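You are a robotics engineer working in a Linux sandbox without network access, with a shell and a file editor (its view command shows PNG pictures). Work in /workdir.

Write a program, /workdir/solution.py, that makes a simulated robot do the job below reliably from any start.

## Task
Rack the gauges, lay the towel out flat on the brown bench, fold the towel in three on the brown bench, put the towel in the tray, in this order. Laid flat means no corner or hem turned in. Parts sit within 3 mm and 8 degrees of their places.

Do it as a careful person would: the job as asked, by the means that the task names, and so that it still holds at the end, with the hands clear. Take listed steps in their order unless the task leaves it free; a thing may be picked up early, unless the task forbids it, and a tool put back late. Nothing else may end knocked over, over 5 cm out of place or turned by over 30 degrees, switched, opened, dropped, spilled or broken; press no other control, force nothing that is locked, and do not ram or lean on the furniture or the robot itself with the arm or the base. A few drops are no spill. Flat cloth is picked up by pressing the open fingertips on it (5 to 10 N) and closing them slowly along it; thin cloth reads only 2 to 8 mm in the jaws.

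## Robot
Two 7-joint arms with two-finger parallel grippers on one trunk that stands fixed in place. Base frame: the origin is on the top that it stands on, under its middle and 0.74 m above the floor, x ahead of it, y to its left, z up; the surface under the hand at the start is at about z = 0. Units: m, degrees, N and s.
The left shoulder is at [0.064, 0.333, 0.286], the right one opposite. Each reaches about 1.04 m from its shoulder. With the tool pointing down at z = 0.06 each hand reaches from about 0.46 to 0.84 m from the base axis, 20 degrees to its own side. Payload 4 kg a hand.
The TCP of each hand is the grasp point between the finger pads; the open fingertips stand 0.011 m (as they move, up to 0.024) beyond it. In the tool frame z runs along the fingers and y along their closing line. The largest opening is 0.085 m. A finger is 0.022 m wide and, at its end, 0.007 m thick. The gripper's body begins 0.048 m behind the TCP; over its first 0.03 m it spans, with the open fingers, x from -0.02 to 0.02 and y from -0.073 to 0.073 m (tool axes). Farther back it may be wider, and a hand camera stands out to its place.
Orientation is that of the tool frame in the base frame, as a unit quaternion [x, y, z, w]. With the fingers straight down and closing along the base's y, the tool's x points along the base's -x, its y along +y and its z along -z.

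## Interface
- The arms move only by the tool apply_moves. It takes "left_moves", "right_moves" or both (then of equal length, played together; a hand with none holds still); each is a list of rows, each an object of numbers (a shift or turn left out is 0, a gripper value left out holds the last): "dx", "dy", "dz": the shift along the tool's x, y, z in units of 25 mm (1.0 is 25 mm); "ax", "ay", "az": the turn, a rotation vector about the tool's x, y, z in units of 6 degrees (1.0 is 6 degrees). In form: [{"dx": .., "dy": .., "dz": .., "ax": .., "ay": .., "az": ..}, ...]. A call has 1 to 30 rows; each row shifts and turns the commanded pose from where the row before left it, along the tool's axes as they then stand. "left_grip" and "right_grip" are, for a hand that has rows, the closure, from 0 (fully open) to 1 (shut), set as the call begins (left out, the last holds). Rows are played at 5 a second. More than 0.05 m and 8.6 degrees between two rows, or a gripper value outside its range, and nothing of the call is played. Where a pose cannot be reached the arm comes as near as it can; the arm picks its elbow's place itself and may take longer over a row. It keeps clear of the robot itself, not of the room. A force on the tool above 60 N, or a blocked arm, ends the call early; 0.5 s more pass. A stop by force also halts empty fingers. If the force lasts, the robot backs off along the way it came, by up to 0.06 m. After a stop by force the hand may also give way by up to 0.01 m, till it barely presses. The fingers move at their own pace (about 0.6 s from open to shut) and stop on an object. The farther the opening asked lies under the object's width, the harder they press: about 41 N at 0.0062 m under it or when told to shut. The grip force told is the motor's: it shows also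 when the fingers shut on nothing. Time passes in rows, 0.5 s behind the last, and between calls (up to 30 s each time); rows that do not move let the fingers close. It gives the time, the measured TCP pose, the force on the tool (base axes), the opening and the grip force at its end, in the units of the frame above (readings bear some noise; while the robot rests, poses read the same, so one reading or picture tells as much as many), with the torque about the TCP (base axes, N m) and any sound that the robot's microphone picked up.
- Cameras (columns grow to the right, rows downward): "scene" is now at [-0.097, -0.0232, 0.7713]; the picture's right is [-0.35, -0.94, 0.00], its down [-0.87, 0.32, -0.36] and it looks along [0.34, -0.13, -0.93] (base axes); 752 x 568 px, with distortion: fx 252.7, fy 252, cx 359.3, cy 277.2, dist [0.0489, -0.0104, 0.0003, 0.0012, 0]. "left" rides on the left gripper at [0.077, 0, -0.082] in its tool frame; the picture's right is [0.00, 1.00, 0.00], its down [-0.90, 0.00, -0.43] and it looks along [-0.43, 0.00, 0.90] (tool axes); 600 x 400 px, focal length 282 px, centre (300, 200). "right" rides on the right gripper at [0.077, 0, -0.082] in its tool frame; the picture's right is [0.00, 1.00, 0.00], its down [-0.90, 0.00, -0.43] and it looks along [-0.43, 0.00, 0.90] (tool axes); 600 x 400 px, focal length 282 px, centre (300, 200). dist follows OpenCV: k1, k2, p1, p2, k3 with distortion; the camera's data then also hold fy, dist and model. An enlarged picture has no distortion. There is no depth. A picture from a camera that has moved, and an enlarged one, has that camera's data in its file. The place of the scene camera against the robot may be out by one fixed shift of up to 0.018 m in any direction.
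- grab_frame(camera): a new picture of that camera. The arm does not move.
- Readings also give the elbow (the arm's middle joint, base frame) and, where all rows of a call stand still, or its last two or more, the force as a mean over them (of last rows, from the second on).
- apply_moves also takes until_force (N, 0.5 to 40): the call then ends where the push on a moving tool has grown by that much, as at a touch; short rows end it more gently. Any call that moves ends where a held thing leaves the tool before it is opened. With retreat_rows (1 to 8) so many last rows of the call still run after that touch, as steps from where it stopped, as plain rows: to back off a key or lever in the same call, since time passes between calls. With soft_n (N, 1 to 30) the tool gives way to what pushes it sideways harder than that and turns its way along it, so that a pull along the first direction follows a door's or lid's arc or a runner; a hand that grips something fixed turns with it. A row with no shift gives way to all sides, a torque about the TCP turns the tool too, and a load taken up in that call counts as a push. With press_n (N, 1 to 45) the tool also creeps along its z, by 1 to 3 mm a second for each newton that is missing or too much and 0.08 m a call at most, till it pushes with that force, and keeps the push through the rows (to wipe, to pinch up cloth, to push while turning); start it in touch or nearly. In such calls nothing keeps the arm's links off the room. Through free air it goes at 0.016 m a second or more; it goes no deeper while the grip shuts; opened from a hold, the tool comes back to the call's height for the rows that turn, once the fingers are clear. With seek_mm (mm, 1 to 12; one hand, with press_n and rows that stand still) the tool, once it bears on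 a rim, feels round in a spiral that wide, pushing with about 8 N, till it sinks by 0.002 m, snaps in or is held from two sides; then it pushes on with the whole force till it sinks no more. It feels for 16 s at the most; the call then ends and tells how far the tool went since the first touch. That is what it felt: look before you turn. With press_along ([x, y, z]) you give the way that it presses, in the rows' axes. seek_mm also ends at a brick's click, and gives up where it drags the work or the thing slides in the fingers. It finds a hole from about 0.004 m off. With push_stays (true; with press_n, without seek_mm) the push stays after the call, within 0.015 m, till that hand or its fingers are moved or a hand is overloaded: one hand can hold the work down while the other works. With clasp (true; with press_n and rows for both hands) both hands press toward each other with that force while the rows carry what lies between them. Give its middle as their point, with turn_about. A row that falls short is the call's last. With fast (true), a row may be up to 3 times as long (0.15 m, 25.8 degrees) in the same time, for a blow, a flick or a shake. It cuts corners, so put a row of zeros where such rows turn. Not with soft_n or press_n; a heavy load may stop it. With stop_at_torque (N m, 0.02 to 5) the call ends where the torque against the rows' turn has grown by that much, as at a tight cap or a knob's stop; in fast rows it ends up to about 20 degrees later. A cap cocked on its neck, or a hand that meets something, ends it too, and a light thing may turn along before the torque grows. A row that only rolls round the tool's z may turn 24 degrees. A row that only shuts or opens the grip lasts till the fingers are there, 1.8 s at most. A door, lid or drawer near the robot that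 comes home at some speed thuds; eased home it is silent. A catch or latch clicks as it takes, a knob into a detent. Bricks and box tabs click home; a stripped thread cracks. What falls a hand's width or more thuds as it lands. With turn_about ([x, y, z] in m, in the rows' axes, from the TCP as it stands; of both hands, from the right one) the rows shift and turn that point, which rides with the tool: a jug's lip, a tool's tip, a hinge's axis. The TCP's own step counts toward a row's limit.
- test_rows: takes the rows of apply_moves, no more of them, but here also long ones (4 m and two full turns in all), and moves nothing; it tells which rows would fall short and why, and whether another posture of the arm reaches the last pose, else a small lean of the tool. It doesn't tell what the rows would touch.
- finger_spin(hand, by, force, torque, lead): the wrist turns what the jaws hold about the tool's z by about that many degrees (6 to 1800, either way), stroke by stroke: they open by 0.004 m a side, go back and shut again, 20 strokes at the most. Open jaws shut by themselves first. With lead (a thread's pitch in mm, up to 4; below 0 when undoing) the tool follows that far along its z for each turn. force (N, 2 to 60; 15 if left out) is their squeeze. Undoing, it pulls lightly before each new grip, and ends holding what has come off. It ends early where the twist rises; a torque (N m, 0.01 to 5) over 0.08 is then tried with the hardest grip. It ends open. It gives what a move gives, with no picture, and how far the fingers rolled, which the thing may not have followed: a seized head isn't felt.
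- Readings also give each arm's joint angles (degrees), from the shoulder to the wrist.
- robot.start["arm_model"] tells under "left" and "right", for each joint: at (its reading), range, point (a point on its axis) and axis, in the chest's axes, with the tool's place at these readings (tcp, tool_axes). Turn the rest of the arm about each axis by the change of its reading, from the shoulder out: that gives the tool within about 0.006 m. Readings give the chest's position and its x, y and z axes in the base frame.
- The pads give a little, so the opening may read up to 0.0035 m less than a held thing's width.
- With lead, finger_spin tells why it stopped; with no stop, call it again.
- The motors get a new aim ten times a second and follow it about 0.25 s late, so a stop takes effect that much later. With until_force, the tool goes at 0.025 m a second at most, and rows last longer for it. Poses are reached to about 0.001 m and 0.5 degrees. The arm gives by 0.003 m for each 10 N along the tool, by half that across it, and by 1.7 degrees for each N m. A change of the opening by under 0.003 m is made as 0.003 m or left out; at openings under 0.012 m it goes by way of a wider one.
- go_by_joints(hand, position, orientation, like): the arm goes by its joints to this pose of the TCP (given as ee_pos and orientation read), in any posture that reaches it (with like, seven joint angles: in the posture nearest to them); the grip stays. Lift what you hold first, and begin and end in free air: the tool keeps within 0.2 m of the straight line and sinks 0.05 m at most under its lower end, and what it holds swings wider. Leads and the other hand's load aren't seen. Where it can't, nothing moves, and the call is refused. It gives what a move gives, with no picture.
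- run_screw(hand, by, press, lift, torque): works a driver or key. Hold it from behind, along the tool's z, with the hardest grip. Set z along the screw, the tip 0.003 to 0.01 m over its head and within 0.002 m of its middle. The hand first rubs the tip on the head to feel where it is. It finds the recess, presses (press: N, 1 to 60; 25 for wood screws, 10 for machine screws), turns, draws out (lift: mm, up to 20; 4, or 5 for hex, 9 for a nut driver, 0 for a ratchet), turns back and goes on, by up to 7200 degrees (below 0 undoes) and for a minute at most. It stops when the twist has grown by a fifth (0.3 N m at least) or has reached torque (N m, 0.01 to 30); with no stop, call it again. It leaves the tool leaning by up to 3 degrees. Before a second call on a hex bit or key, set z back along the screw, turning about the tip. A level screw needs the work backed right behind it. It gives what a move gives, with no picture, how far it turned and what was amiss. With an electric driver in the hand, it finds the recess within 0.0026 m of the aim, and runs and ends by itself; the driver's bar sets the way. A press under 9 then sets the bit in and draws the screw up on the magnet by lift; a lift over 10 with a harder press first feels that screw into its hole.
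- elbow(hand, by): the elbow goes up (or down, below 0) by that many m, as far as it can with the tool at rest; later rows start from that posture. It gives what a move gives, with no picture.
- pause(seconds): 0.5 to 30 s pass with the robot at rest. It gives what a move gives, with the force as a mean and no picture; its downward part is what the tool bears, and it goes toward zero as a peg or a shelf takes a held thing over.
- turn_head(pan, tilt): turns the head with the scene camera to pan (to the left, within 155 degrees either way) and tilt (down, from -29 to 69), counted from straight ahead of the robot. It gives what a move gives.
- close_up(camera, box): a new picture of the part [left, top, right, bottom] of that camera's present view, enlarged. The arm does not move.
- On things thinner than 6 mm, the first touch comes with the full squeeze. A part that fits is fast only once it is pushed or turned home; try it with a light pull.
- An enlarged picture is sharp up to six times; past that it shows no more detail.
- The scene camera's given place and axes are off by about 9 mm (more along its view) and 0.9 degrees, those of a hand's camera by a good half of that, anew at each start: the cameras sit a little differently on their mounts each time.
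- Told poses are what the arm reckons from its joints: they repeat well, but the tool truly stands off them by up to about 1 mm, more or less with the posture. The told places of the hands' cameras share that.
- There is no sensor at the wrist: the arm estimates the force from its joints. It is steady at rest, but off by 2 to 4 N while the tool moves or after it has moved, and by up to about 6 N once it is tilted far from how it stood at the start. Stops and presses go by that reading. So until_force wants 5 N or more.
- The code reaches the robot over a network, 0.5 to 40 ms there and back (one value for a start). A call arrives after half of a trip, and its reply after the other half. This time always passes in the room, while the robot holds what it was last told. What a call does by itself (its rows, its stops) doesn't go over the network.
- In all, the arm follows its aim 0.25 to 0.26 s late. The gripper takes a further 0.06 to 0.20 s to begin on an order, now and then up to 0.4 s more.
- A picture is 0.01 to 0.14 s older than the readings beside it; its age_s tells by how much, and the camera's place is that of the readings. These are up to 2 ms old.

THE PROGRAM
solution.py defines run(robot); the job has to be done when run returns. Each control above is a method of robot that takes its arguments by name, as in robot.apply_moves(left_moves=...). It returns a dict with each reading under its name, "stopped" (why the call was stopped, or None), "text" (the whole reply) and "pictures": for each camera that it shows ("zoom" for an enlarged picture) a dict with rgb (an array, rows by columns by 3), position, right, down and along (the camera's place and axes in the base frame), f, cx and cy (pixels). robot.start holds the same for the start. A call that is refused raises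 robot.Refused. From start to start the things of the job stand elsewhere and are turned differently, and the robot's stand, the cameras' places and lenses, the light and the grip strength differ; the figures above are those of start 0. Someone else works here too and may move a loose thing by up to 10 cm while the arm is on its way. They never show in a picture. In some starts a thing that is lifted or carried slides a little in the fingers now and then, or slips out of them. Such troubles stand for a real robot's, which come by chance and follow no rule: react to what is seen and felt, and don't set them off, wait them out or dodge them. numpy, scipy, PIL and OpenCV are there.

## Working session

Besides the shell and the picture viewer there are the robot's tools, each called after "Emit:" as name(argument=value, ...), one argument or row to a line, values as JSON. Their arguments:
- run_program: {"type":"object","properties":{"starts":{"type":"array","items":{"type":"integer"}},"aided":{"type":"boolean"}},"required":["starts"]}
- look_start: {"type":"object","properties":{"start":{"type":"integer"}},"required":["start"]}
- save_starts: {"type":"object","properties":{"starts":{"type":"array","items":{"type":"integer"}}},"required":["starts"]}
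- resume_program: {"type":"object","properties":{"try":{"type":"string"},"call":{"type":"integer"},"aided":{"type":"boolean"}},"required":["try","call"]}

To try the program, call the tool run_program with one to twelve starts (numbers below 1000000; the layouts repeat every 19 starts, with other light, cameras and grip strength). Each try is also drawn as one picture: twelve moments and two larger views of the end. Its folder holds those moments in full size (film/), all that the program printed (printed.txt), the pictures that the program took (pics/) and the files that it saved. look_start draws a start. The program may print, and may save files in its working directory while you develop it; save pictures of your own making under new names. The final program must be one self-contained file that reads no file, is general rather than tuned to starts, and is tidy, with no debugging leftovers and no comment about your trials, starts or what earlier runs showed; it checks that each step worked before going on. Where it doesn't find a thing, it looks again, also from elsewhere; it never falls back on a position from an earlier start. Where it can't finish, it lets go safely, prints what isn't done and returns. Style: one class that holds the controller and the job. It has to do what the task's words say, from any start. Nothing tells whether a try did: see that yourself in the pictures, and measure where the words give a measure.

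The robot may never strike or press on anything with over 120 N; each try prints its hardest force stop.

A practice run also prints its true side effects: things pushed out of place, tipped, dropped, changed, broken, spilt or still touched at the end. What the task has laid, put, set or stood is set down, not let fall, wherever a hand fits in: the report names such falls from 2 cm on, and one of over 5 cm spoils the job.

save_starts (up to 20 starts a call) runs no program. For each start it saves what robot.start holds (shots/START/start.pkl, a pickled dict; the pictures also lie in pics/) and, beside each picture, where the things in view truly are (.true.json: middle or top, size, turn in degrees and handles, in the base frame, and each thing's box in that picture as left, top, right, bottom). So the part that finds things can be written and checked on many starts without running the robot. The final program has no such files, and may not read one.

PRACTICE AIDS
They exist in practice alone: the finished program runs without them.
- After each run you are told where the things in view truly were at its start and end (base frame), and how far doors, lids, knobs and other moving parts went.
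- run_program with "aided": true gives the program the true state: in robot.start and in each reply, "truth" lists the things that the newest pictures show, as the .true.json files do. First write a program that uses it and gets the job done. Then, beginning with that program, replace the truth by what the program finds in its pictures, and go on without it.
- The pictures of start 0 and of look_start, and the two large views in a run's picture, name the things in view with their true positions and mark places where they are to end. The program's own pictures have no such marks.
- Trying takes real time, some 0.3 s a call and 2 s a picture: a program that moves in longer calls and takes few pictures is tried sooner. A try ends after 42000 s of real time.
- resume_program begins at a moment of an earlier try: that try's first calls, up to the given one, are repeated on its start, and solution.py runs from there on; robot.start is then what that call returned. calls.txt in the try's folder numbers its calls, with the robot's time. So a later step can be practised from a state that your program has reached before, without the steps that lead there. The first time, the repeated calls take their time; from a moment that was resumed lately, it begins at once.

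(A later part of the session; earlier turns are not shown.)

```bash
cd /workdir; sed -n 1,420p final.py
```

```text
"""Rack the plug gauges, lay the towel flat, fold it in three and put it in the tray.

Lengths are in metres and angles in radians, in the base frame unless a name says otherwise.
A pose is a pair (position, rotation matrix) of a hand's TCP.
"""
from itertools import chain, combinations, permutations, product
from types import SimpleNamespace as Record

import cv2
import numpy as np
from scipy import ndimage
from scipy.spatial.transform import Rotation, Slerp

HANDS = ("left", "right")
OTHER = {"left": "right", "right": "left"}
DEG = np.pi / 180
UP = np.array([0.0, 0.0, 1.0])
HEADINGS = np.arange(0, 360, 7.5) * DEG

# The robot.
OPENING = 0.085
TIP = 0.024                 # the shut fingertips stand this far beyond the TCP
CAMERA_PLACE = np.array([0.077, 0.0, -0.0817])
CAMERA_AXES = np.array([[0.0, 1.0, 0.0], [-0.9028, 0.0, -0.4301], [-0.4301, 0.0, 0.9028]])
MOUNT_SPREAD = np.array([0.004, 0.004, 0.007, 0.006, 0.006, 0.006])
TRAVEL_HEIGHT, FLOOR = 0.14, -0.74
# The edges of an open finger pad that its camera sees: two ends (tool axes, y from the pad's face), and a weight.
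PAD_EDGES = (((-0.0111, 0.0, -0.0230), (-0.0115, 0.0, 0.0040), 14),
             ((-0.0077, 0.0, 0.0102), (0.0053, 0.0, 0.0104), 10),
             ((0.0103, 0.001, 0.0084), (0.0103, 0.006, 0.0084), 8),
             ((0.0107, 0.002, -0.0271), (0.0107, 0.006, -0.0271), 6),
             ((0.0107, 0.0014, -0.0246), (0.0103, 0.0014, 0.0064), 12),
             ((0.0107, 0.0066, -0.0246), (0.0103, 0.0066, 0.0064), 12))

# The things.
GAUGES = {"red": 0.016, "green": 0.020, "blue": 0.024, "white": 0.028, "orange": 0.032, "black": 0.039}
GAUGE_HEIGHT, PLUG_HEIGHT, HANDLE_RADIUS = 0.06, 0.0195, 0.007
RACK_SIZE, RACK_HEIGHT = np.array([0.294, 0.075]), 0.02
HOLES = {"red": -0.1183, "green": -0.0753, "blue": -0.0313, "white": 0.0137, "orange": 0.0607, "black": 0.1117}
HOLE_LINE, HOLE_RIM, HOLE_FLOOR = 0.0025, 0.0008, 0.006
TRAY_SIZE, TRAY_HEIGHT, RIM_GRIP = np.array([0.35, 0.22]), 0.035, 0.03
TOWEL_SIZE = np.array([0.44, 0.28])
SPANS = (TOWEL_SIZE[1], TOWEL_SIZE[0], np.hypot(*TOWEL_SIZE))
STRIPES = np.array([0.077, 0.097])      # how far from the two short hems the first white stripes begin

# Handling cloth.
PINCH, INSET = 0.044, 0.020     # the opening before a pinch, and how far inside the hems it is made
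WIDE_PINCH, BITE = 0.062, 0.025  # the same for the three layers of the folded towel
SETBACK = 0.017                 # how much nearer to the hem a fold's pinch is made, for each radian of its slant
FOLDS = (2 / 3, 1.045)          # how far each end is carried, as a share of the length that the towel then has
RUN_UPS = {0.08: 0, 0.035: 2}   # how far a hanging towel's end may be dragged as it is laid, and the cost of that
LEANS = np.array([(tilt, side) for tilt in (0, -15, 15, -30, 30, -45, 45) for side in (0, -17, 17, -34, 34)]) * DEG

# The bench's red, green and blue in a picture without a colour cast.
BENCH_TINT = np.array([1.3, 1.0, 0.82])
# Ranges of hue (degrees), saturation and brightness (the bench's is 1) of the things' colours.
COLOURS = {"red": (-20, 12, 0.40, 2, 0.3, 9), "green": (85, 170, 0.20, 2, 0.3, 9),
           "blue": (195, 245, 0.25, 2, 0.2, 9), "white": (-99, 399, -1, 0.22, 1.1, 9),
           "orange": (14, 34, 0.55, 2, 0.7, 9), "black": (-99, 399, -1, 0.2, -1, 1.0),
           "steel": (-99, 399, -1, 0.18, 0.6, 9), "brown": (10, 31, 0.14, 0.62, 0.1, 1.7),
           "wood": (32, 48, 0.24, 0.57, 1.1, 9), "yellow": (38, 62, 0.50, 2, 0.1, 9),
           "pale": (36, 70, 0.17, 2, 0.1, 9)}

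# The grid of the top views of the bench: its first cell, its shape and its cell size.
MAP = Record(origin=np.array([-0.55, -1.05]), shape=(800, 1050), cell=0.002)


class Job:
    """The controller of the two arms and the job that it does with them."""

    def __init__(self, robot):
        self.robot = robot
        self.state = dict(robot.start)
        self.random = np.random.default_rng(0)
        self.shoulder, self.aim, self.mount, self.focal, self.gains = {}, {}, {}, {}, {}
        for hand in HANDS:
            model = robot.start["arm_model"][hand]
            points = np.array(model["point"]) + self.state["chest position"]
            self.shoulder[hand] = np.r_[points[0, :2], points[1, 2]]
            self.upper_arm = np.linalg.norm(points[3] - points[1])
            self.forearm = np.linalg.norm(points[5] - points[3])
            self.hand_length = np.linalg.norm(np.subtract(model["tcp"], model["point"][5]))
            self.aim[hand] = self.pose(hand)
        self.bench = self.room = self.rack = self.tray = None
        self.heap = np.zeros((0, 2))
        self.gauges = {}
        self.tries = dict.fromkeys(GAUGES, 0)
        self.held = None
        self.misses, self.refusals, self.askew = [], [], set()
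        self.homes, self.layings, self.tray_home = [], {}, None
        self.last_holds, self.in_vain, self.mismatches = np.full((1, 2), np.inf), [], 0
        self.rest_swing = dict.fromkeys(HANDS, 0.0)
        self.free_air = [pose[0][:2] for hand in HANDS for pose in (self.aim[hand], self.rest_pose(hand))]

    @staticmethod
    def require(condition, reason):
        if not condition:
            raise RuntimeError(reason)

    # ------------------------------------------------------------------ geometry

    @staticmethod
    def unit(angle):
        return np.stack([np.cos(angle), np.sin(angle)], -1)

    @staticmethod
    def bearing(vector):
        return np.arctan2(vector[..., 1], vector[..., 0])

    @staticmethod
    def wrap(angle):
        return (angle + np.pi) % (2 * np.pi) - np.pi

    @staticmethod
    def at(xy, z):
        xy = np.asarray(xy, float)[..., :2]
        shape = np.broadcast_shapes(xy.shape[:-1], np.shape(z))
        return np.concatenate([np.broadcast_to(xy, shape + (2,)), np.broadcast_to(z, shape)[..., None]], -1)

    @staticmethod
    def turn(axis, angle):
        """Rotation matrices about the x (0), y (1) or z (2) axis."""
        i, j = (axis + 1) % 3, (axis + 2) % 3
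        matrix = np.zeros(np.shape(angle) + (3, 3))
        matrix[..., axis, axis] = 1
        matrix[..., i, i] = matrix[..., j, j] = np.cos(angle)
        matrix[..., j, i] = np.sin(angle)
        matrix[..., i, j] = -np.sin(angle)
        return matrix

    def attitude(self, heading, tilt=0.0):
        """Fingers down with the camera toward heading, then swung toward heading about the closing line."""
        return self.turn(2, heading) @ self.turn(1, -np.asarray(tilt)) @ np.diag([1.0, -1.0, -1.0])

    def corners(self, box):
        """The corners, anticlockwise, of a box given by its centre, angle and size."""
        signs = np.array([[1, -1], [1, 1], [-1, 1], [-1, -1]])
        return box.centre + (signs * box.size / 2) @ self.turn(2, box.angle)[:2, :2].T

    def outside(self, box, points):
        """How far points lie outside a box, seen from above; negative inside it."""
        local = np.abs((points[..., :2] - box.centre) @ self.turn(2, box.angle)[:2, :2]) - box.size / 2
        return np.linalg.norm(np.maximum(local, 0), axis=-1) + np.minimum(local.max(-1), 0)

    @staticmethod
    def box_around(points):
        centre, size, angle = cv2.minAreaRect(np.float32(points))
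        if size[0] < size[1]:
            size, angle = size[::-1], angle + 90
        return Record(centre=np.array(centre), size=np.array(size), angle=angle * DEG)

    # ------------------------------------------------------------------ model of the arms

    def posture(self, hand, position, rotation):
        """The elbow-up joint angles (swing, shoulder, elbow, forearm roll, wrist, tool roll) for poses."""
        wrist = position - self.hand_length * rotation[..., 2] - self.shoulder[hand]
        a, b = self.upper_arm, self.forearm
        elbow = np.arccos(np.clip(((wrist ** 2).sum(-1) - a * a - b * b) / (2 * a * b), -1, 1))
        lift = (np.arctan2(np.hypot(wrist[..., 0], wrist[..., 1]), wrist[..., 2])
                - np.arctan2(b * np.sin(elbow), a + b * np.cos(elbow)))
        swing = self.bearing(wrist)
        frame = self.turn(2, swing) @ self.turn(1, lift + elbow)
        rest = np.swapaxes(frame, -1, -2) @ rotation * [-1, -1, 1]
        roll = self.bearing(rest[..., 2])
        bend = np.arccos(np.clip(rest[..., 2, 2], -1, 1))
        spin = np.arctan2(rest[..., 2, 1], -rest[..., 2, 0])
        return np.stack([swing, lift, elbow, roll, bend, spin], -1)

    def placed(self, hand, joints):
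        """The pose and the elbow's place for such joint angles."""
        swing, lift, elbow, roll, bend, spin = np.moveaxis(joints, -1, 0)
        upper = self.turn(2, swing) @ self.turn(1, lift)
        fore = upper @ self.turn(1, elbow)
        rotation = fore @ self.turn(2, roll) @ self.turn(1, bend) @ self.turn(2, spin) * [-1, -1, 1]
        joint = self.shoulder[hand] + self.upper_arm * upper[..., 2]
        return joint + self.forearm * fore[..., 2] + self.hand_length * rotation[..., 2], rotation, joint

    def slack(self, hand, position, rotation):
        """The angle left to the nearest joint limit or singular posture; negative out of reach."""
        swing, lift, elbow, roll, bend, spin = np.moveaxis(self.posture(hand, position, rotation), -1, 0) / DEG
        return DEG * np.min([150 - np.abs(swing), lift, 115 - lift, elbow - 14, 142 - elbow, 100 - np.abs(roll),
                             bend - 10, 113 - bend, 168 - np.abs(spin)], 0)

    def balls(self, hand, position, rotation, opening=0.05):
        """Balls (x, y, z, radius) that cover the moving arm, and those that cover its hand."""
        elbow = self.placed(hand, self.posture(hand, position, rotation))[2][..., None, :]
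        wrist = (position - self.hand_length * rotation[..., 2])[..., None, :]
        share = np.linspace(0, 1, 7)[1:, None]
        arm = np.concatenate([self.shoulder[hand] + (elbow - self.shoulder[hand]) * share,
                              elbow + (wrist - elbow) * share], -2)
        half = opening / 2
        local = [[0, 0, z, 0.048] for z in (-0.25, -0.19, -0.135, -0.095)] + [[-0.04, 0, -0.09, 0.025]]
        for side in (-1, 1):
            local += [[0, side * (half + 0.002), 0.012, 0.011], [0, side * (half + 0.004), -0.006, 0.013],
                      [0, side * (half + 0.009), -0.028, 0.017], [0, side * (half / 2 + 0.03), -0.055, 0.022],
                      [0.082, side * 0.025, -0.095, 0.026]]
        local = np.array(local)
        centres = position[..., None, :] + local[:, :3] @ np.swapaxes(rotation, -1, -2)
        return (np.concatenate([arm, np.full(arm.shape[:-1] + (1,), 0.052)], -1),
                np.concatenate([centres, np.broadcast_to(local[:, 3:], centres.shape[:-1] + (1,))], -1))

    def fixed_balls(self):
        """Balls that cover the trunk, the head's mast and the columns under the shoulders."""
        balls = [[0, 0, 0.02, 0.068], [0, 0, 0.07, 0.06], [0.05, 0, 0.11, 0.035]]
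        balls += [[-0.09 * share, 0, 0.13 + 0.65 * share, 0.045] for share in np.linspace(0, 1, 12)]
        balls += [[*self.shoulder[hand][:2], z, 0.052] for hand in HANDS for z in (0.02, 0.07, 0.12, 0.17, 0.22)]
        return np.array(balls + [[*self.shoulder[hand], 0.065] for hand in HANDS])

    def feet(self):
        return self.fixed_balls()[self.fixed_balls()[:, 2] < 0.03]

    @staticmethod
    def gap(first, second):
        a, b = first[..., :3], second[..., :3]
        squares = (a * a).sum(-1)[..., :, None] + (b * b).sum(-1)[..., None, :] - 2 * a @ np.swapaxes(b, -1, -2)
        return (np.sqrt(np.abs(squares)) - first[..., :, None, 3] - second[..., None, :, 3]).min((-1, -2))

    def clearance(self, hand, position, rotation, opening=0.05, other=None):
        """The gap between an arm and the rest of the robot, with the other hand at other or where it is."""
        arm, tool = self.balls(hand, position, rotation, opening)
        rest = np.concatenate(self.balls(OTHER[hand], *(other or self.aim[OTHER[hand]])), -2)
        moving = np.concatenate([arm[..., 2:, :], tool], -2)
        return np.min([self.gap(moving, self.fixed_balls()), self.gap(moving, rest),
                       self.gap(tool, arm[..., :4, :])], 0)

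    def overhang(self, hand, position, rotation):
        """How far an arm stands out beyond the space that is known to be free of walls."""
        balls = np.concatenate(self.balls(hand, position, rotation), -2)
        return (self.outside(self.room, balls) + balls[..., 3]).max(-1)

    def strain(self, hand, position, rotation, opening, obstacles, other=None):
        """The cost of poses: it grows near joint limits, the robot, things and walls, and is over 50 in them."""
        tool = self.balls(hand, position, rotation, opening)[1]
        large = tool[..., tool.reshape(-1, *tool.shape[-2:])[0, :, 3] > 0.015, :]
        spots = tool[..., :3].reshape(-1, 3)
        apart = np.maximum(spots.min(0) - obstacles[:, :3], obstacles[:, :3] - spots.max(0)).max(1)
        obstacles = obstacles[apart <= max(0.08, apart.min())]
        margins = np.array([self.slack(hand, position, rotation) / (8 * DEG),
                            self.clearance(hand, position, rotation, opening, other) / 0.018 - 0.6,
                            self.gap(tool, obstacles) / 0.012, (large[..., 2] - large[..., 3]).min(-1) / 0.008])
        refused = sum((np.linalg.norm((position - place)[..., :2], axis=-1) < 0.04)
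                      & ((rotation * axes).sum((-1, -2)) > 2.75) for who, place, axes in self.refusals if who == hand)
        return ((np.maximum(0, 1 - margins) ** 2).sum(0) + 50 * (margins.min(0) < 0) + 3 * refused
                + 400 * np.maximum(0, self.overhang(hand, position, rotation)))

    # ------------------------------------------------------------------ moving

    def call(self, control, **arguments):
        reply = getattr(self.robot, control)(**arguments)
        self.state.update(reply)
        return reply

    def pose(self, hand):
        return np.array(self.state[hand + "_ee_pos"]), Rotation.from_quat(self.state[hand + "_orientation"]).as_matrix()

    def width(self, hand):
        return self.state[hand + "_width"]

    def rows(self, hand, path):
        rows, (position, rotation) = [], self.aim[hand]
        for next_position, next_rotation in path:
            shift = rotation.T @ (next_position - position) / 0.025
            turn = Rotation.from_matrix(rotation.T @ next_rotation).as_rotvec(degrees=True) / 6
            rows.append(dict(zip(("dx", "dy", "dz", "ax", "ay", "az"), map(float, (*shift, *turn)))))
            position, rotation = next_position, next_rotation
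        return rows

    def resample(self, paths, step, angle):
        """Equally long paths from the present aims through the same poses, in rows of at most step and angle."""
        paths = {hand: [self.aim[hand], *path] for hand, path in paths.items()}
        places = {hand: np.array([pose[0] for pose in path]) for hand, path in paths.items()}
        turns = {hand: Rotation.from_matrix([pose[1] for pose in path]) for hand, path in paths.items()}
        legs = {hand: (turns[hand][:-1].inv() * turns[hand][1:]).as_rotvec() for hand in paths}
        need = np.max([np.maximum(np.linalg.norm(np.diff(places[hand], axis=0), axis=1) / step,
                                  np.linalg.norm(legs[hand], axis=1) / angle) for hand in paths], 0)
        marks = np.r_[0, np.cumsum(need + 1e-6)]
        index = np.interp(np.linspace(0, marks[-1], int(np.ceil(marks[-1])) + 1)[1:], marks, np.arange(len(marks)))
        leg = np.minimum(index.astype(int), len(need) - 1)
        share = (index - leg)[:, None]
        return {hand: list(zip(places[hand][leg] * (1 - share) + places[hand][leg + 1] * share,
                               (turns[hand][leg] * Rotation.from_rotvec(legs[hand][leg] * share)).as_matrix()))
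                for hand in paths}

    def follow(self, paths, step=0.047, opening=None, **options):
        """Move hands through lists of poses together. Tells whether they got to the end."""
        pace = 2 if options.get("fast") else 1
        paths = self.resample(paths, step * pace, 8.3 * DEG * pace)
        for first in range(0, len(next(iter(paths.values()))), 30):
            part = {hand: path[first:first + 30] for hand, path in paths.items()}
            if not self.play(part, opening, **options):
                return False
        return True

    def play(self, paths, opening=None, **options):
        """One call of apply_moves, with one row for each pose; keeps track of the commanded poses."""
        for hand, path in paths.items():
            options[hand + "_moves"] = self.rows(hand, path)
            if opening is not None:
                options[hand + "_grip"] = float(np.clip(1 - opening / OPENING, 0, 1))
        reply = self.call("apply_moves", **options)
        done = not reply["stopped"] and "out of reach" not in reply["text"]
        for hand, path in paths.items():
            position, rotation = self.pose(hand)
            on_course = np.linalg.norm(position - path[-1][0]) < 0.012
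            yielding = "press_n" in options or "soft_n" in options
            self.aim[hand] = path[-1] if done and on_course and not yielding else (position, rotation)
        return done

    def hold(self, hands, rows=1, opening=None, **options):
        return self.play({hand: [self.aim[hand]] * rows for hand in hands}, opening, **options)

    def shift(self, hands, offset, **options):
        return self.follow({hand: [(self.aim[hand][0] + offset, self.aim[hand][1])] for hand in hands}, **options)

    def rest_pose(self, hand, swing=None):
        swing = self.rest_swing[hand] if swing is None else swing
        return self.at(self.shoulder[hand][:2] + 0.35 * self.unit(swing), 0.25), self.attitude(swing)

    def route(self, hand, start, end, other=None):
        """A way by the joints between two poses in free air: its stops, and by how much it lacks clearance."""
        first, last = self.posture(hand, *start), self.posture(hand, *end)
        way, share = np.array([first, last]), np.linspace(0, 1, 12)[:, None]
        for stops, spread in ((0, 0.0), (1, 0.15), (1, 0.4), (1, 0.2), (2, 0.3), (2, 0.15), (2, 0.08)):
            marks = np.linspace(0, len(way) - 1, stops + 2)
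            way = np.array([np.interp(marks, np.arange(len(way)), angles) for angles in way.T]).T
            trials = np.tile(way, (120 if stops else 1, 1, 1))
            trials[1:, 1:-1] += spread * self.random.standard_normal(trials[1:, 1:-1].shape)
            legs = np.diff(trials, axis=1)
            joints = trials[:, :-1, None] + legs[:, :, None] * (share if stops else np.linspace(0, 1, 24)[:, None])
            positions, rotations, _ = self.placed(hand, joints.reshape(len(trials), -1, 6))
            margins = np.array([0.6 * (self.clearance(hand, positions, rotations, other=other) - 0.02),
                                0.01 - self.overhang(hand, positions, rotations),
                                positions[..., 2] - min(start[0][2], end[0][2], 0.2) + 0.01,
                                0.1 * self.slack(hand, positions, rotations)])
            wanted = np.minimum(0, margins[..., [0, -1]].min(-1)) - 0.002
            lack = np.maximum(0, wanted - margins.min(-1)).max(0)
            best = (lack + 0.001 * np.linalg.norm(legs, axis=-1).sum(1)).argmin()
            way = trials[best]
            if lack[best] == 0:
                break
        return [self.placed(hand, via)[:2] for via in way[1:-1]] + [end], lack[best]

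    def travel(self, goals, opening=None):
        """Take hands through free air to their goals, one after the other. Tells whether they got there."""
        goals = dict(goals)
        while goals:
            routes = {hand: self.route(hand, self.aim[hand], goal) for hand, goal in goals.items()}
            hand = max(routes, key=lambda hand: min(0.03, self.clearance(hand, *goals[hand])) - routes[hand][1])
            if routes[hand][1] > 0.015 or not all(self.jump(hand, stop) for stop in routes[hand][0]):
                return False
            if opening is not None and abs(self.width(hand) - opening) > 0.004:
                self.hold([hand], opening=opening)
            del goals[hand]
        return True

    def rise(self, hands, height=TRAVEL_HEIGHT, **options):
        """Lift hands straight up to at least this height."""
        paths = {hand: [(self.at(self.aim[hand][0], height), self.aim[hand][1])]
                 for hand in hands if self.aim[hand][0][2] < height - 0.005}
        return not paths or self.follow(paths, **options)

    def rest(self, hands, opening=None):
        """Take hands out of the way."""
        self.rise(hands)
        return self.travel({hand: self.rest_pose(hand) for hand in hands}, opening)

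    def reach(self, goals, opening=None):
        """Take hands to their goals in free air, and any other hand out of the way. Tells whether they got there."""
        self.rise(HANDS)
        goals = {**{hand: self.rest_pose(hand) for hand in HANDS}, **goals}
        return self.travel(goals, opening) or self.rest(HANDS) and self.travel(goals, opening)

    def jump(self, hand, goal):
        """Go by the joints to a pose in free air, into the elbow-up posture."""
        if np.linalg.norm(self.aim[hand][0] - goal[0]) + np.abs(self.aim[hand][1] - goal[1]).max() < 1e-4:
            return True
        swing, lift, elbow, roll, bend, spin = self.posture(hand, *goal) / DEG
        side = 1 if hand == "left" else -1
        like = [float(angle) for angle in (-side * swing, lift, 0, elbow, side * roll, bend, side * spin)]
        try:
            self.call("go_by_joints", hand=hand, position=goal[0].tolist(), like=like,
                      orientation=Rotation.from_matrix(goal[1]).as_quat().tolist())
        except self.robot.Refused:
            self.refusals.append((hand, *goal))
            return False
        arrived = np.linalg.norm(self.pose(hand)[0] - goal[0]) < 0.005
        self.aim[hand] = goal if arrived else self.pose(hand)
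        return arrived

    # ------------------------------------------------------------------ cameras

    def picture(self, camera, box=None):
        """A new picture with its camera's data, corrected for the mount of a hand's camera."""
        if box is None:
            raw = self.call("grab_frame", camera=camera)["pictures"][camera]
        else:
            raw = self.call("close_up", camera=camera, box=[int(edge) for edge in box])["pictures"]["zoom"]
        return self.develop(camera, raw)

    def develop(self, camera, raw):
        rgb, axes = raw["rgb"], np.array([raw["right"], raw["down"], raw["along"]])
        lens = np.array([[raw["f"], 0, raw["cx"] - 0.5], [0, raw.get("fy", raw["f"]), raw["cy"] - 0.5], [0, 0, 1]])
        if "dist" in raw:
            rgb = cv2.undistort(rgb, lens, np.array(raw["dist"], float))
        mount = self.mount.get(camera, np.zeros(6))
        position = raw["position"] + mount[:3] @ axes
        matrix = lens @ Rotation.from_rotvec(mount[3:]).as_matrix().T @ axes
        view = Record(camera=camera, rgb=rgb, position=position, matrix=matrix, focal=raw["f"],
                      log=np.log(rgb.astype(np.float32) + 12), colours={}, blurred={})
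        view.free = self.free_of_robot(view)
        view.hsv = self.balanced_hsv(view)
        return view

    def balanced_hsv(self, view):
        """Hue, saturation and brightness, with the bench as the measure of the light and of the camera's colour cast."""
        rgb = cv2.GaussianBlur(view.rgb.astype(np.float32) / 255, (0, 0), 0.7) * self.gains.get(view.camera, 1)
        hsv = cv2.cvtColor(rgb, cv2.COLOR_RGB2HSV)
        hue, saturation, value = np.moveaxis(hsv, -1, 0)
        hue[hue > 300] -= 360
        brown = (np.abs(hue - 22) < 9) & (np.abs(saturation - 0.38) < 0.2) & (view.free > 0)
```

```bash
cd /workdir; sed -n 420,800p final.py
```

```text
        brown = (np.abs(hue - 22) < 9) & (np.abs(saturation - 0.38) < 0.2) & (view.free > 0)
        if view.camera not in self.gains and brown.mean() > 0.2:
            gains = (BENCH_TINT / np.median(rgb[brown], 0)) ** 0.65
            self.gains[view.camera] = np.float32(gains / gains.max())
            return self.balanced_hsv(view)
        value /= np.percentile(value[brown], 65) if brown.mean() > 0.03 else 0.45
        return hsv

    @staticmethod
    def colour(view, name):
        """How surely each pixel has this colour, from 0 to 1."""
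        if name not in view.colours:
            low, high = np.float32(COLOURS[name]).reshape(3, 2).T
            inside = np.minimum(view.hsv - low, high - view.hsv) / np.float32([4, 0.1, 0.25])
            view.colours[name] = np.clip(inside + 0.5, 0, 1).prod(-1) * view.free
        return view.colours[name]

    @staticmethod
    def pixels(view, points):
        rays = ((points - view.position).reshape(-1, 3) @ view.matrix.T).reshape(np.shape(points))
        return rays[..., :2] / np.maximum(rays[..., 2:], 1e-3)

    def free_of_robot(self, view):
        """The pixels that look downward and that the robot doesn't cover."""
        rows, columns = np.indices(view.rgb.shape[:2])
        rays = np.dstack([columns, rows, np.ones_like(rows)]) @ np.linalg.inv(view.matrix).T
        free = np.uint8(rays[..., 2] < -0.3 * np.linalg.norm(rays, axis=-1))
        balls = [self.fixed_balls()]
        for hand in HANDS:
            position, rotation = self.pose(hand)
            arm, tool = self.balls(hand, position, rotation, self.width(hand))
            balls.append(arm[:8])
            if hand != view.camera:
                balls += [arm[8:], tool]
                continue
            half, tip = self.width(hand) / 2, 0.013 + 0.013 * np.sqrt(max(0, 1 - (self.width(hand) / OPENING) ** 2))
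            for side, (outer, front) in product((-1, 1), ((0.010, tip), (0.018, tip - 0.02), (0.05, tip - 0.045))):
                block = np.array(list(product((-0.012, 0.015), side * (half + np.array([-0.001, outer])),
                                              (front, -0.05))))
                cv2.fillConvexPoly(free, cv2.convexHull(np.int32(self.pixels(view, position + block @ rotation.T))), 0)
        for ball in np.concatenate(balls):
            if (ball[:3] - view.position) @ view.matrix[2] > 1.5 * ball[3]:
                shell = ball[:3] + 1.08 * ball[3] * self.shell()
                cv2.fillConvexPoly(free, cv2.convexHull(np.int32(self.pixels(view, shell).clip(-3e4, 3e4))), 0)
        return free

    def shell(self):
        """Points spread evenly over a unit sphere."""
        z = np.linspace(-1, 1, 60)
        return self.at(np.sqrt(1 - z * z)[:, None] * self.unit(2.4 * np.arange(60)), z)

    def close_look(self, hand, points, margin=1.3):
        """An enlarged picture of the part of the hand's view that shows these points."""
        position, rotation = self.pose(hand)
        local = ((np.reshape(points, (-1, 3)) - position) @ rotation - CAMERA_PLACE) @ CAMERA_AXES.T
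        local -= self.mount[hand][:3]
        pixels = local[:, :2] / np.maximum(local[:, 2:], 0.02) * self.focal[hand] + [300, 200]
        half = np.clip((np.ptp(pixels, axis=0) / [600, 400]).max() * margin, 0.2, 1) * np.array([300, 200])
        centre = np.clip((pixels.min(0) + pixels.max(0)) / 2, half, [600, 400] - half)
        return self.picture(hand, None if half[0] > 270 else [*(centre - half), *(centre + half)])

    @staticmethod
    def top_view(view, image, z, grid=MAP):
        """An image of a view, redrawn on the level plane at z; rows run along x and columns along y."""
        plane = np.array([[0, grid.cell, grid.origin[0]], [grid.cell, 0, grid.origin[1]], [0, 0, z]])
        plane[:, 2] -= view.position
        return cv2.warpPerspective(image, view.matrix @ plane, grid.shape[::-1],
                                   flags=cv2.INTER_LINEAR | cv2.WARP_INVERSE_MAP)

    @staticmethod
    def grid_around(centre, reach, cell=MAP.cell):
        return Record(origin=centre[:2] - reach, shape=(int(2 * reach / cell) + 1,) * 2, cell=cell)

    @staticmethod
    def cells(mask, grid=MAP):
        return grid.origin + np.argwhere(mask) * grid.cell

    @staticmethod
    def strokes(line, count):
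        """A straight line between two points, as count short strokes."""
        points = np.linspace(*np.array(line, float), count + 1)
        return np.stack([points[:-1], points[1:]], -2)

    @staticmethod
    def contrast(view, strokes, reach, masked=True):
        """How strong an edge a view has along rows of strokes, comparing what lies reach to either side; in pixels."""
        reach = max(1.0, round(2 * reach) / 2)
        if reach not in view.blurred:
            view.blurred[reach] = cv2.GaussianBlur(view.log, (0, 0), 0.6 * reach)
        strokes = np.float32(strokes)
        middle, along = (strokes[..., 0, :] + strokes[..., 1, :]) / 2, strokes[..., 1, :] - strokes[..., 0, :]
        along *= reach / (np.hypot(along[..., :1], along[..., 1:]) + 1e-6)

        def change(step):
            first, second = (cv2.remap(view.blurred[reach], middle + side * step, None, cv2.INTER_LINEAR,
                                       borderMode=cv2.BORDER_REPLICATE) for side in (1, -1))
            return np.sqrt(np.einsum("...i,...i", first - second, first - second))

        strength = np.maximum(0, change(along[..., ::-1] * np.float32([1, -1])) - 1.5 * change(along))
        strength /= strength + 0.2
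        if masked:
            strength = np.where(cv2.remap(view.free, middle, None, cv2.INTER_NEAREST) > 0, strength, 0.15)
        return strength.mean(-1)

    def edge_score(self, view, strokes, reach, masked=True):
        """The same for strokes and a reach in space."""
        distance = np.median(np.linalg.norm(strokes[::20, ::5, 0] - view.position, axis=-1))
        return self.contrast(view, self.pixels(view, strokes), reach * view.focal / distance, masked)

    def search(self, score, start, spread, coarse, count=150):
        """The parameters that score best, by a random search that narrows as the edges are taken sharper."""
        mean, spread = np.array(start, float), np.array(spread, float)
        cover = np.diag(spread ** 2)
        for index, share in enumerate(np.linspace(1, 0, 3 + len(spread)).tolist() + [0, 0]):
            trials = self.random.multivariate_normal(mean, cover, count * (1 if index else 5))
            scores = score(trials, coarse * share ** 1.5) - 0.0004 * (((trials - start) / spread) ** 2).sum(1)
            best = trials[np.argsort(-scores)[:count // 12]]
            mean, cover = best.mean(0), 1.6 * np.cov(best.T) + 2e-5 * np.diag(spread ** 2)
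        return mean, scores.max()

    def fit_outline(self, views, outline, start, spread, coarse):
        """Fit an outline, a function from trial parameters to strokes in space, to the views' edges."""
        def score(trials, reach):
            strokes = outline(trials)
            return np.mean([self.edge_score(view, strokes, reach) for view in views], 0)

        return self.search(score, start, spread, coarse, 50 * len(spread))

    def calibrate(self, hand):
        """Find how a hand's camera truly sits on its mount from where it sees the open finger pads."""
        view = self.picture(hand)
        self.focal[hand] = view.focal
        edges = []
        for side in (-1, 1):
            def point(x, y, z):
                return [x, side * (self.width(hand) / 2 + y), z]
            edges += [self.strokes([point(*a), point(*b)], count) for a, b, count in PAD_EDGES]
        edges = (np.concatenate(edges) - CAMERA_PLACE) @ CAMERA_AXES.T

        def score(trials, reach):
            local = edges - trials[:, None, None, :3]
            local -= np.cross(trials[:, None, None, 3:], local)
            return self.contrast(view, local[..., :2] / local[..., 2:] * view.focal + [299.5, 199.5], reach, False)

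        self.mount[hand], _ = self.search(score, np.zeros(6), MOUNT_SPREAD, 5, 500)

    def viewpoint(self, hand, target, height):
        """A pose from which the hand's camera, about so high up, has the target well clear of the fingers."""
        offset = target[:2] - self.shoulder[hand][:2]
        swing = self.bearing(offset)
        distance = np.linalg.norm(offset)
        radii = np.arange(0.25, 0.75, 0.02)
        tilts = np.arctan2(distance - radii, height) + 14 * DEG
        rotations = self.attitude(np.full(len(radii), swing), tilts)
        cameras = self.at(self.shoulder[hand][:2] + radii[:, None] * self.unit(swing), height)
        positions = cameras - rotations @ CAMERA_PLACE
        cost = (np.abs(radii - distance) + 5 * np.maximum(0, 7 * DEG - self.slack(hand, positions, rotations))
                + 20 * np.maximum(0, 0.03 - self.clearance(hand, positions, rotations, OPENING))
                + 20 * np.maximum(0, self.overhang(hand, positions, rotations)))
        return positions[cost.argmin()], rotations[cost.argmin()]

    # ------------------------------------------------------------------ finding things

    def mosaic(self, views, colour, z, grid=MAP):
        """The share of the views that show this colour at each cell of a level plane."""
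        total = sum(self.top_view(view, np.dstack([self.colour(view, colour), np.float32(view.free)]), z, grid)
                    for view in views)
        return total[..., 0] / (total[..., 1] + 0.05)

    @staticmethod
    def patches(mask, least=1):
        """The connected parts of a mask with so many cells at least, the largest first."""
        _, labels, stats, _ = cv2.connectedComponentsWithStats(np.uint8(mask))
        areas = stats[1:, cv2.CC_STAT_AREA]
        return [labels == index + 1 for index in np.argsort(-areas)[:8] if areas[index] >= least]

    @staticmethod
    def morph(mask, operation, radius):
        disc = cv2.getStructuringElement(cv2.MORPH_ELLIPSE, (2 * radius + 1,) * 2)
        return cv2.morphologyEx(np.uint8(mask), operation, disc) > 0

    def ring(self, centre, radius, first=0.0, last=1.0, count=24):
        """Strokes along a level circle, from one share of a turn to another."""
        points = centre + self.at(radius * self.unit(2 * np.pi * np.linspace(first, last, count + 1)), 0.0)
        return np.stack([points[:-1], points[1:]], -2)

    def rectangle(self, size, z, inset=0.0, count=16):
        """Strokes along the sides of a level rectangle around the origin, short of its corners by inset."""
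        x, y = size / 2
        sides = [[[side * x, inset - y, z], [side * x, y - inset, z]] for side in (-1, 1)]
        sides += [[[inset - x, side * y, z], [x - inset, side * y, z]] for side in (-1, 1)]
        return np.concatenate([self.strokes(side, count) for side in sides])

    def laid(self, strokes, trials):
        """Strokes of a thing that lies level, for trial values of its x, y and angle."""
        turned = strokes.reshape(-1, 3) @ np.swapaxes(self.turn(2, trials[:, 2]), -1, -2)
        return (turned + self.at(trials, 0.0)[:, None]).reshape(-1, *strokes.shape)

    def find_bench(self, view):
        """The bench's outline in a picture of all of it: what has the tint of the top in front of the robot."""
        tint = cv2.GaussianBlur(self.top_view(view, view.log[..., ::2] - view.log[..., 1:2], 0.0), (0, 0), 3)
        seen = self.top_view(view, view.free, 0.0) > 0
        places = self.cells(seen)
        usual = np.median(tint[seen][(np.linalg.norm(places, axis=1) < 0.5) & (places[:, 0] > 0)], 0)
        alike = self.morph(seen & (np.abs(tint - usual) < [0.06, 0.13]).all(-1), cv2.MORPH_OPEN, 8)
        parts = [part for part in self.patches(alike, 1500) if np.linalg.norm(self.cells(part), axis=1).min() < 0.75]
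        bench = parts and self.fit_bench([view], self.box_around(self.cells(np.any(parts, 0))), 0.02)
        return bench if bench and bench.score > 0.21 else None

    def fit_bench(self, views, box, spread):
        """Move each edge of the bench's outline to where the views show the brown top ending."""
        sides = self.rectangle(np.array([2.0, 2.0]), 0.0, count=40)

        def outline(trials):
            low, high = (-box.size / 2 + trials[:, :2])[:, None, None], (box.size / 2 + trials[:, 2:4])[:, None, None]
            local = self.at(low + (high - low) * (sides[..., :2] + 1) / 2, 0.0)
            return local @ np.swapaxes(self.turn(2, box.angle + trials[:, 4:]), -1, -2) + self.at(box.centre, 0.0)

        views = [Record(**{**vars(view), "log": 0.3 * np.dstack([self.colour(view, "brown"), view.log]), "blurred": {}})
                 for view in views]
        fit, score = self.fit_outline(views, outline, np.zeros(5), [spread] * 4 + [0.015], 0.015)
        return Record(**vars(self.box_around(outline(fit[None]).reshape(-1, 3)[:, :2])), score=score)

    def find_level(self, views, colour, size, z, strokes):
        """The box of a coloured thing of known size and outline, which may be turned end for end."""
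        share = self.mosaic(views, colour, z)
        mask = self.morph(self.morph(share > 0.4, cv2.MORPH_OPEN, 1), cv2.MORPH_CLOSE, 4)
        fits = []
        for part in self.patches(mask & self.on_bench(), 0.2 * size.prod() / MAP.cell ** 2)[:3]:
            box = self.box_around(self.cells(part))
            near = self.best_views(views, self.at(self.cells(part)[::50], z))
            spread = [0.004 + np.abs(box.size - size).max() / 3] * 2 + [0.04]
            for angle in (box.angle, box.angle + np.pi):
                fits.append(self.fit_outline(near, lambda trials: self.laid(strokes, trials), [*box.centre, angle],
                                             spread, 0.005))
        if fits:
            fit, score = max(fits, key=lambda fit: fit[1])
            return Record(centre=fit[:2], angle=fit[2], size=size, score=score)

    def on_bench(self, grid=MAP):
        corners = (self.corners(self.bench) - grid.origin)[:, ::-1] / grid.cell
        return cv2.fillConvexPoly(np.zeros(grid.shape, np.uint8), np.int32(corners), 1) > 0

    def bench_places(self, spacing):
        """Points all over the bench, so many cells apart."""
        return self.cells(self.on_bench() & (np.indices(MAP.shape) % spacing == 0).all(0))

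    def free_space(self, points, for_tray=False):
        """How far points lie from the bench's edge and from the rack, the tray and the robot's feet.

        The tray itself may jut out a little over an edge without a wall."""
        gaps = [self.outside(box, points) for box in (self.rack, None if for_tray else self.tray) if box]
        gaps += [0.06 * for_tray - self.outside(self.bench, points), 0.01 - self.outside(self.room, points)]
        return np.min(gaps + [np.linalg.norm(points[..., :2] - foot[:2], axis=-1) - foot[3] for foot in self.feet()], 0)

    def rack_outline(self):
        holes = [self.ring([HOLES[name], HOLE_LINE, RACK_HEIGHT], size / 2 + HOLE_RIM) for name, size in GAUGES.items()]
        return np.concatenate([self.rectangle(RACK_SIZE, RACK_HEIGHT), *holes])

    def tray_outline(self):
        return self.rectangle(TRAY_SIZE, TRAY_HEIGHT, 0.015, 24)

    def sample(self, view, image, points):
        pixels = np.float32(self.pixels(view, points))
        values = cv2.remap(image, np.atleast_3d(pixels).reshape(len(pixels), -1, 2), None, cv2.INTER_LINEAR)
        return values.reshape(pixels.shape[:-1])

    def best_views(self, views, points, count=3):
        """Up to count of the views that show the most of these points."""
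        shares = np.array([self.sample(view, view.free, points).mean() for view in views])
        return [views[index] for index in np.argsort(-shares)[:count] if shares[index] >= 0.5 * shares.max()]

    @staticmethod
    def ends(gauge):
        return gauge.base + np.array([[0], [GAUGE_HEIGHT]]) * gauge.axis

    def gauge_outline(self, name, base, axis, view, held=False):
        """Strokes along the edges that a view shows of gauges with their plugs' ends at base."""
        across = np.cross(axis, view.position - base)
        across /= np.linalg.norm(across, axis=-1, keepdims=True)
        frame = np.stack(np.broadcast_arrays(across, np.cross(across, axis), axis), -2)
        radius, hidden = GAUGES[name] / 2, 0.02 if held else -0.12
        local = [self.ring(GAUGE_HEIGHT * UP, HANDLE_RADIUS - 0.0009, 0, 0.5, 8),
                 self.ring((GAUGE_HEIGHT - 0.0008) * UP, HANDLE_RADIUS, 0.5, 1, 12),
                 self.ring(PLUG_HEIGHT * UP, radius - 0.0003, hidden, 0.5 - hidden, 20),
                 self.ring(0.0005 * UP, radius - 0.0003, 0, 0.5, 10)]
        sides = [(radius, 0.001, PLUG_HEIGHT, 3)] + [(HANDLE_RADIUS, PLUG_HEIGHT + 0.003, GAUGE_HEIGHT, 8)] * (not held)
        local += [self.strokes([[side * x, 0, low], [side * x, 0, high]], count)
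                  for x, low, high, count in sides for side in (-1, 1)]
        local = np.concatenate(local)
        return (base[:, None] + local.reshape(-1, 3) @ frame).reshape(-1, *local.shape)

    def colour_match(self, views, name, base, axis):
        """How well the views show the colours of this gauge's handle and of its steel plug, for trial poses."""
        handle = base[:, None] + np.linspace(0.032, GAUGE_HEIGHT, 6)[:, None] * axis[..., None, :]
        match, steel, seen = np.zeros((3, len(base)))
        for view in views:
            across = np.cross(axis, view.position - base)
            across *= (0.35 * GAUGES[name] / np.linalg.norm(across, axis=-1, keepdims=True))
            plug = ((base + (0.01 + 0.01 * axis[..., 2:]) * axis)[:, None]
                    + np.array([[-1], [1]]) * (across * np.maximum(axis[..., 2:], 0.3))[:, None])
            match += self.sample(view, self.colour(view, name), handle).mean(1)
            steel += self.sample(view, self.colour(view, "steel"), plug).mean(1)
            seen += self.sample(view, view.free, handle).mean(1)
        doubt = 0.0 if name in ("red", "green") else 0.4
        match, steel = np.minimum(1, np.array([1.8 * match, 2.5 * steel]) / (seen + 0.2))
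        return match * (1 - doubt + doubt * steel)

    def gauge_score(self, views, name, base, axis, reach):
        """The colours' match in all views, times the edges' strength in the view that shows them best."""
        edges = [self.edge_score(view, self.gauge_outline(name, base, axis, view), reach) for view in views]
        return np.max(edges, 0) * self.colour_match(views, name, base, axis)

    def fit_gauge(self, views, name, guess, spread):
        """Refine a gauge's pose: the place of one that stands; also the height and the axis of one that doesn't."""
        def posed(trials):
            if guess.axis[2] == 1:
                return self.at(trials, guess.base[2]), UP
            axis = self.at(np.cos(trials[:, 4:]) * self.unit(trials[:, 3]), np.sin(trials[:, 4]))
            return trials[:, :3] - 0.035 * axis, axis

        def score(trials, reach):
            base, axis = posed(trials)
            match = self.gauge_score(views, name, base, axis, reach)
            if guess.axis[2] == 1 or self.outside(self.rack, self.ends(guess)).min() < 0.005 or self.in_heap(guess):
                return match
            handle_end = base[:, 2] + GAUGE_HEIGHT * axis[:, 2]
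            return match - 15 * (np.abs(base[:, 2] + PLUG_HEIGHT * axis[:, 2] - GAUGES[name] / 2)
                                 + np.maximum(0, HANDLE_RADIUS - handle_end) + np.maximum(0, handle_end - base[:, 2]))

        start, spreads = guess.base[:2], [spread] * 2
        if guess.axis[2] < 1:
            start = [*(guess.base + 0.035 * guess.axis), self.bearing(guess.axis), np.arcsin(guess.axis[2])]
            spreads = [spread] * 3 + [0.12, 0.12]
        views = self.best_views(views, guess.base + np.array([[0.01], [0.035], [GAUGE_HEIGHT]]) * guess.axis, 4)
        fit, quality = self.search(score, start, spreads, 0.6 * spread, 40 * len(spreads))
        base, axis = posed(fit[None])
        return Record(base=base[0], axis=axis.reshape(3), score=quality)

    def missed(self, name, places):
        """How often this gauge has been tried for in vain at these places."""
        tried = np.array([place for other, place in self.misses if other == name]).reshape(-1, 2)
        return (np.linalg.norm(places[..., None, :2] - tried, axis=-1) < 0.025).sum(-1)

    def likely_cells(self, views, name, heights, grid, count):
        """The places where the views agree best on a small patch of a gauge's colour at these heights."""
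        share = np.mean([self.mosaic(views, name, z, grid) for z in heights], 0)
        votes = (cv2.GaussianBlur(share, (0, 0), 1.2) - cv2.GaussianBlur(share, (0, 0), 7)) * self.on_bench(grid)
        places = self.cells(votes > 0.03, grid)[np.argsort(-votes[votes > 0.03])]
        for other in self.racked() - {name}:
            places = places[np.linalg.norm(places - self.hole(other)[:2], axis=1) > 0.02]
        places = places[(np.linalg.norm(places, axis=1) > 0.09) & (self.missed(name, places) < 3)]
        if self.tray and name == "blue":
            places = places[np.abs(self.outside(self.tray, places)) > 0.012]
        return places[:count]

    def best_guesses(self, views, name, base, axis):
        """Fits from the two best of many trial poses that lie apart."""
        scores = self.gauge_score(views, name, base, axis, 0.002) if len(base) else np.zeros(0)
        for _ in range(2):
            if scores.max(initial=0) > 0.05:
                best = scores.argmax()
                yield self.fit_gauge(views, name, Record(base=base[best], axis=axis[best]), 0.003)
                scores[np.linalg.norm(base - base[best], axis=1) < 0.02] = 0

    def find_gauge(self, views, name, grid=MAP):
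        """A gauge that stands or lies, as a record with the end of its plug (base) and its axis, or None."""
        places = self.likely_cells(views, name, (0.042, 0.057), grid, 3000)
        in_hole = np.linalg.norm(places - self.hole(name)[:2], axis=1) < 0.01
        base = self.at(places, np.where(in_hole, HOLE_FLOOR, RACK_HEIGHT * (self.outside(self.rack, places) < 0)))
        found = list(self.best_guesses(views, name, base, np.broadcast_to(UP, base.shape)))
        if max([0] + [gauge.score for gauge in found]) < 0.35:
            radius = GAUGES[name] / 2
            for level, pitch in product((0.0, RACK_HEIGHT - 0.005), (0.0, np.arctan2(HANDLE_RADIUS - radius, 0.04))):
                height = level + radius * np.cos(pitch) + 0.022 * np.sin(pitch)
                middle = self.at(self.likely_cells(views, name, (height,), grid, 400)[::2], height)
                axis = np.tile(self.at(np.cos(pitch) * self.unit(HEADINGS[::2]), np.sin(pitch)), (len(middle), 1))
                base = np.repeat(middle, len(HEADINGS[::2]), 0) - 0.042 * axis
                found += self.best_guesses(views, name, base, axis)
        best = max(found, key=lambda gauge: gauge.score + 0.1 * gauge.axis[2], default=None)
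        return best if best and best.score > 0.14 else None
```

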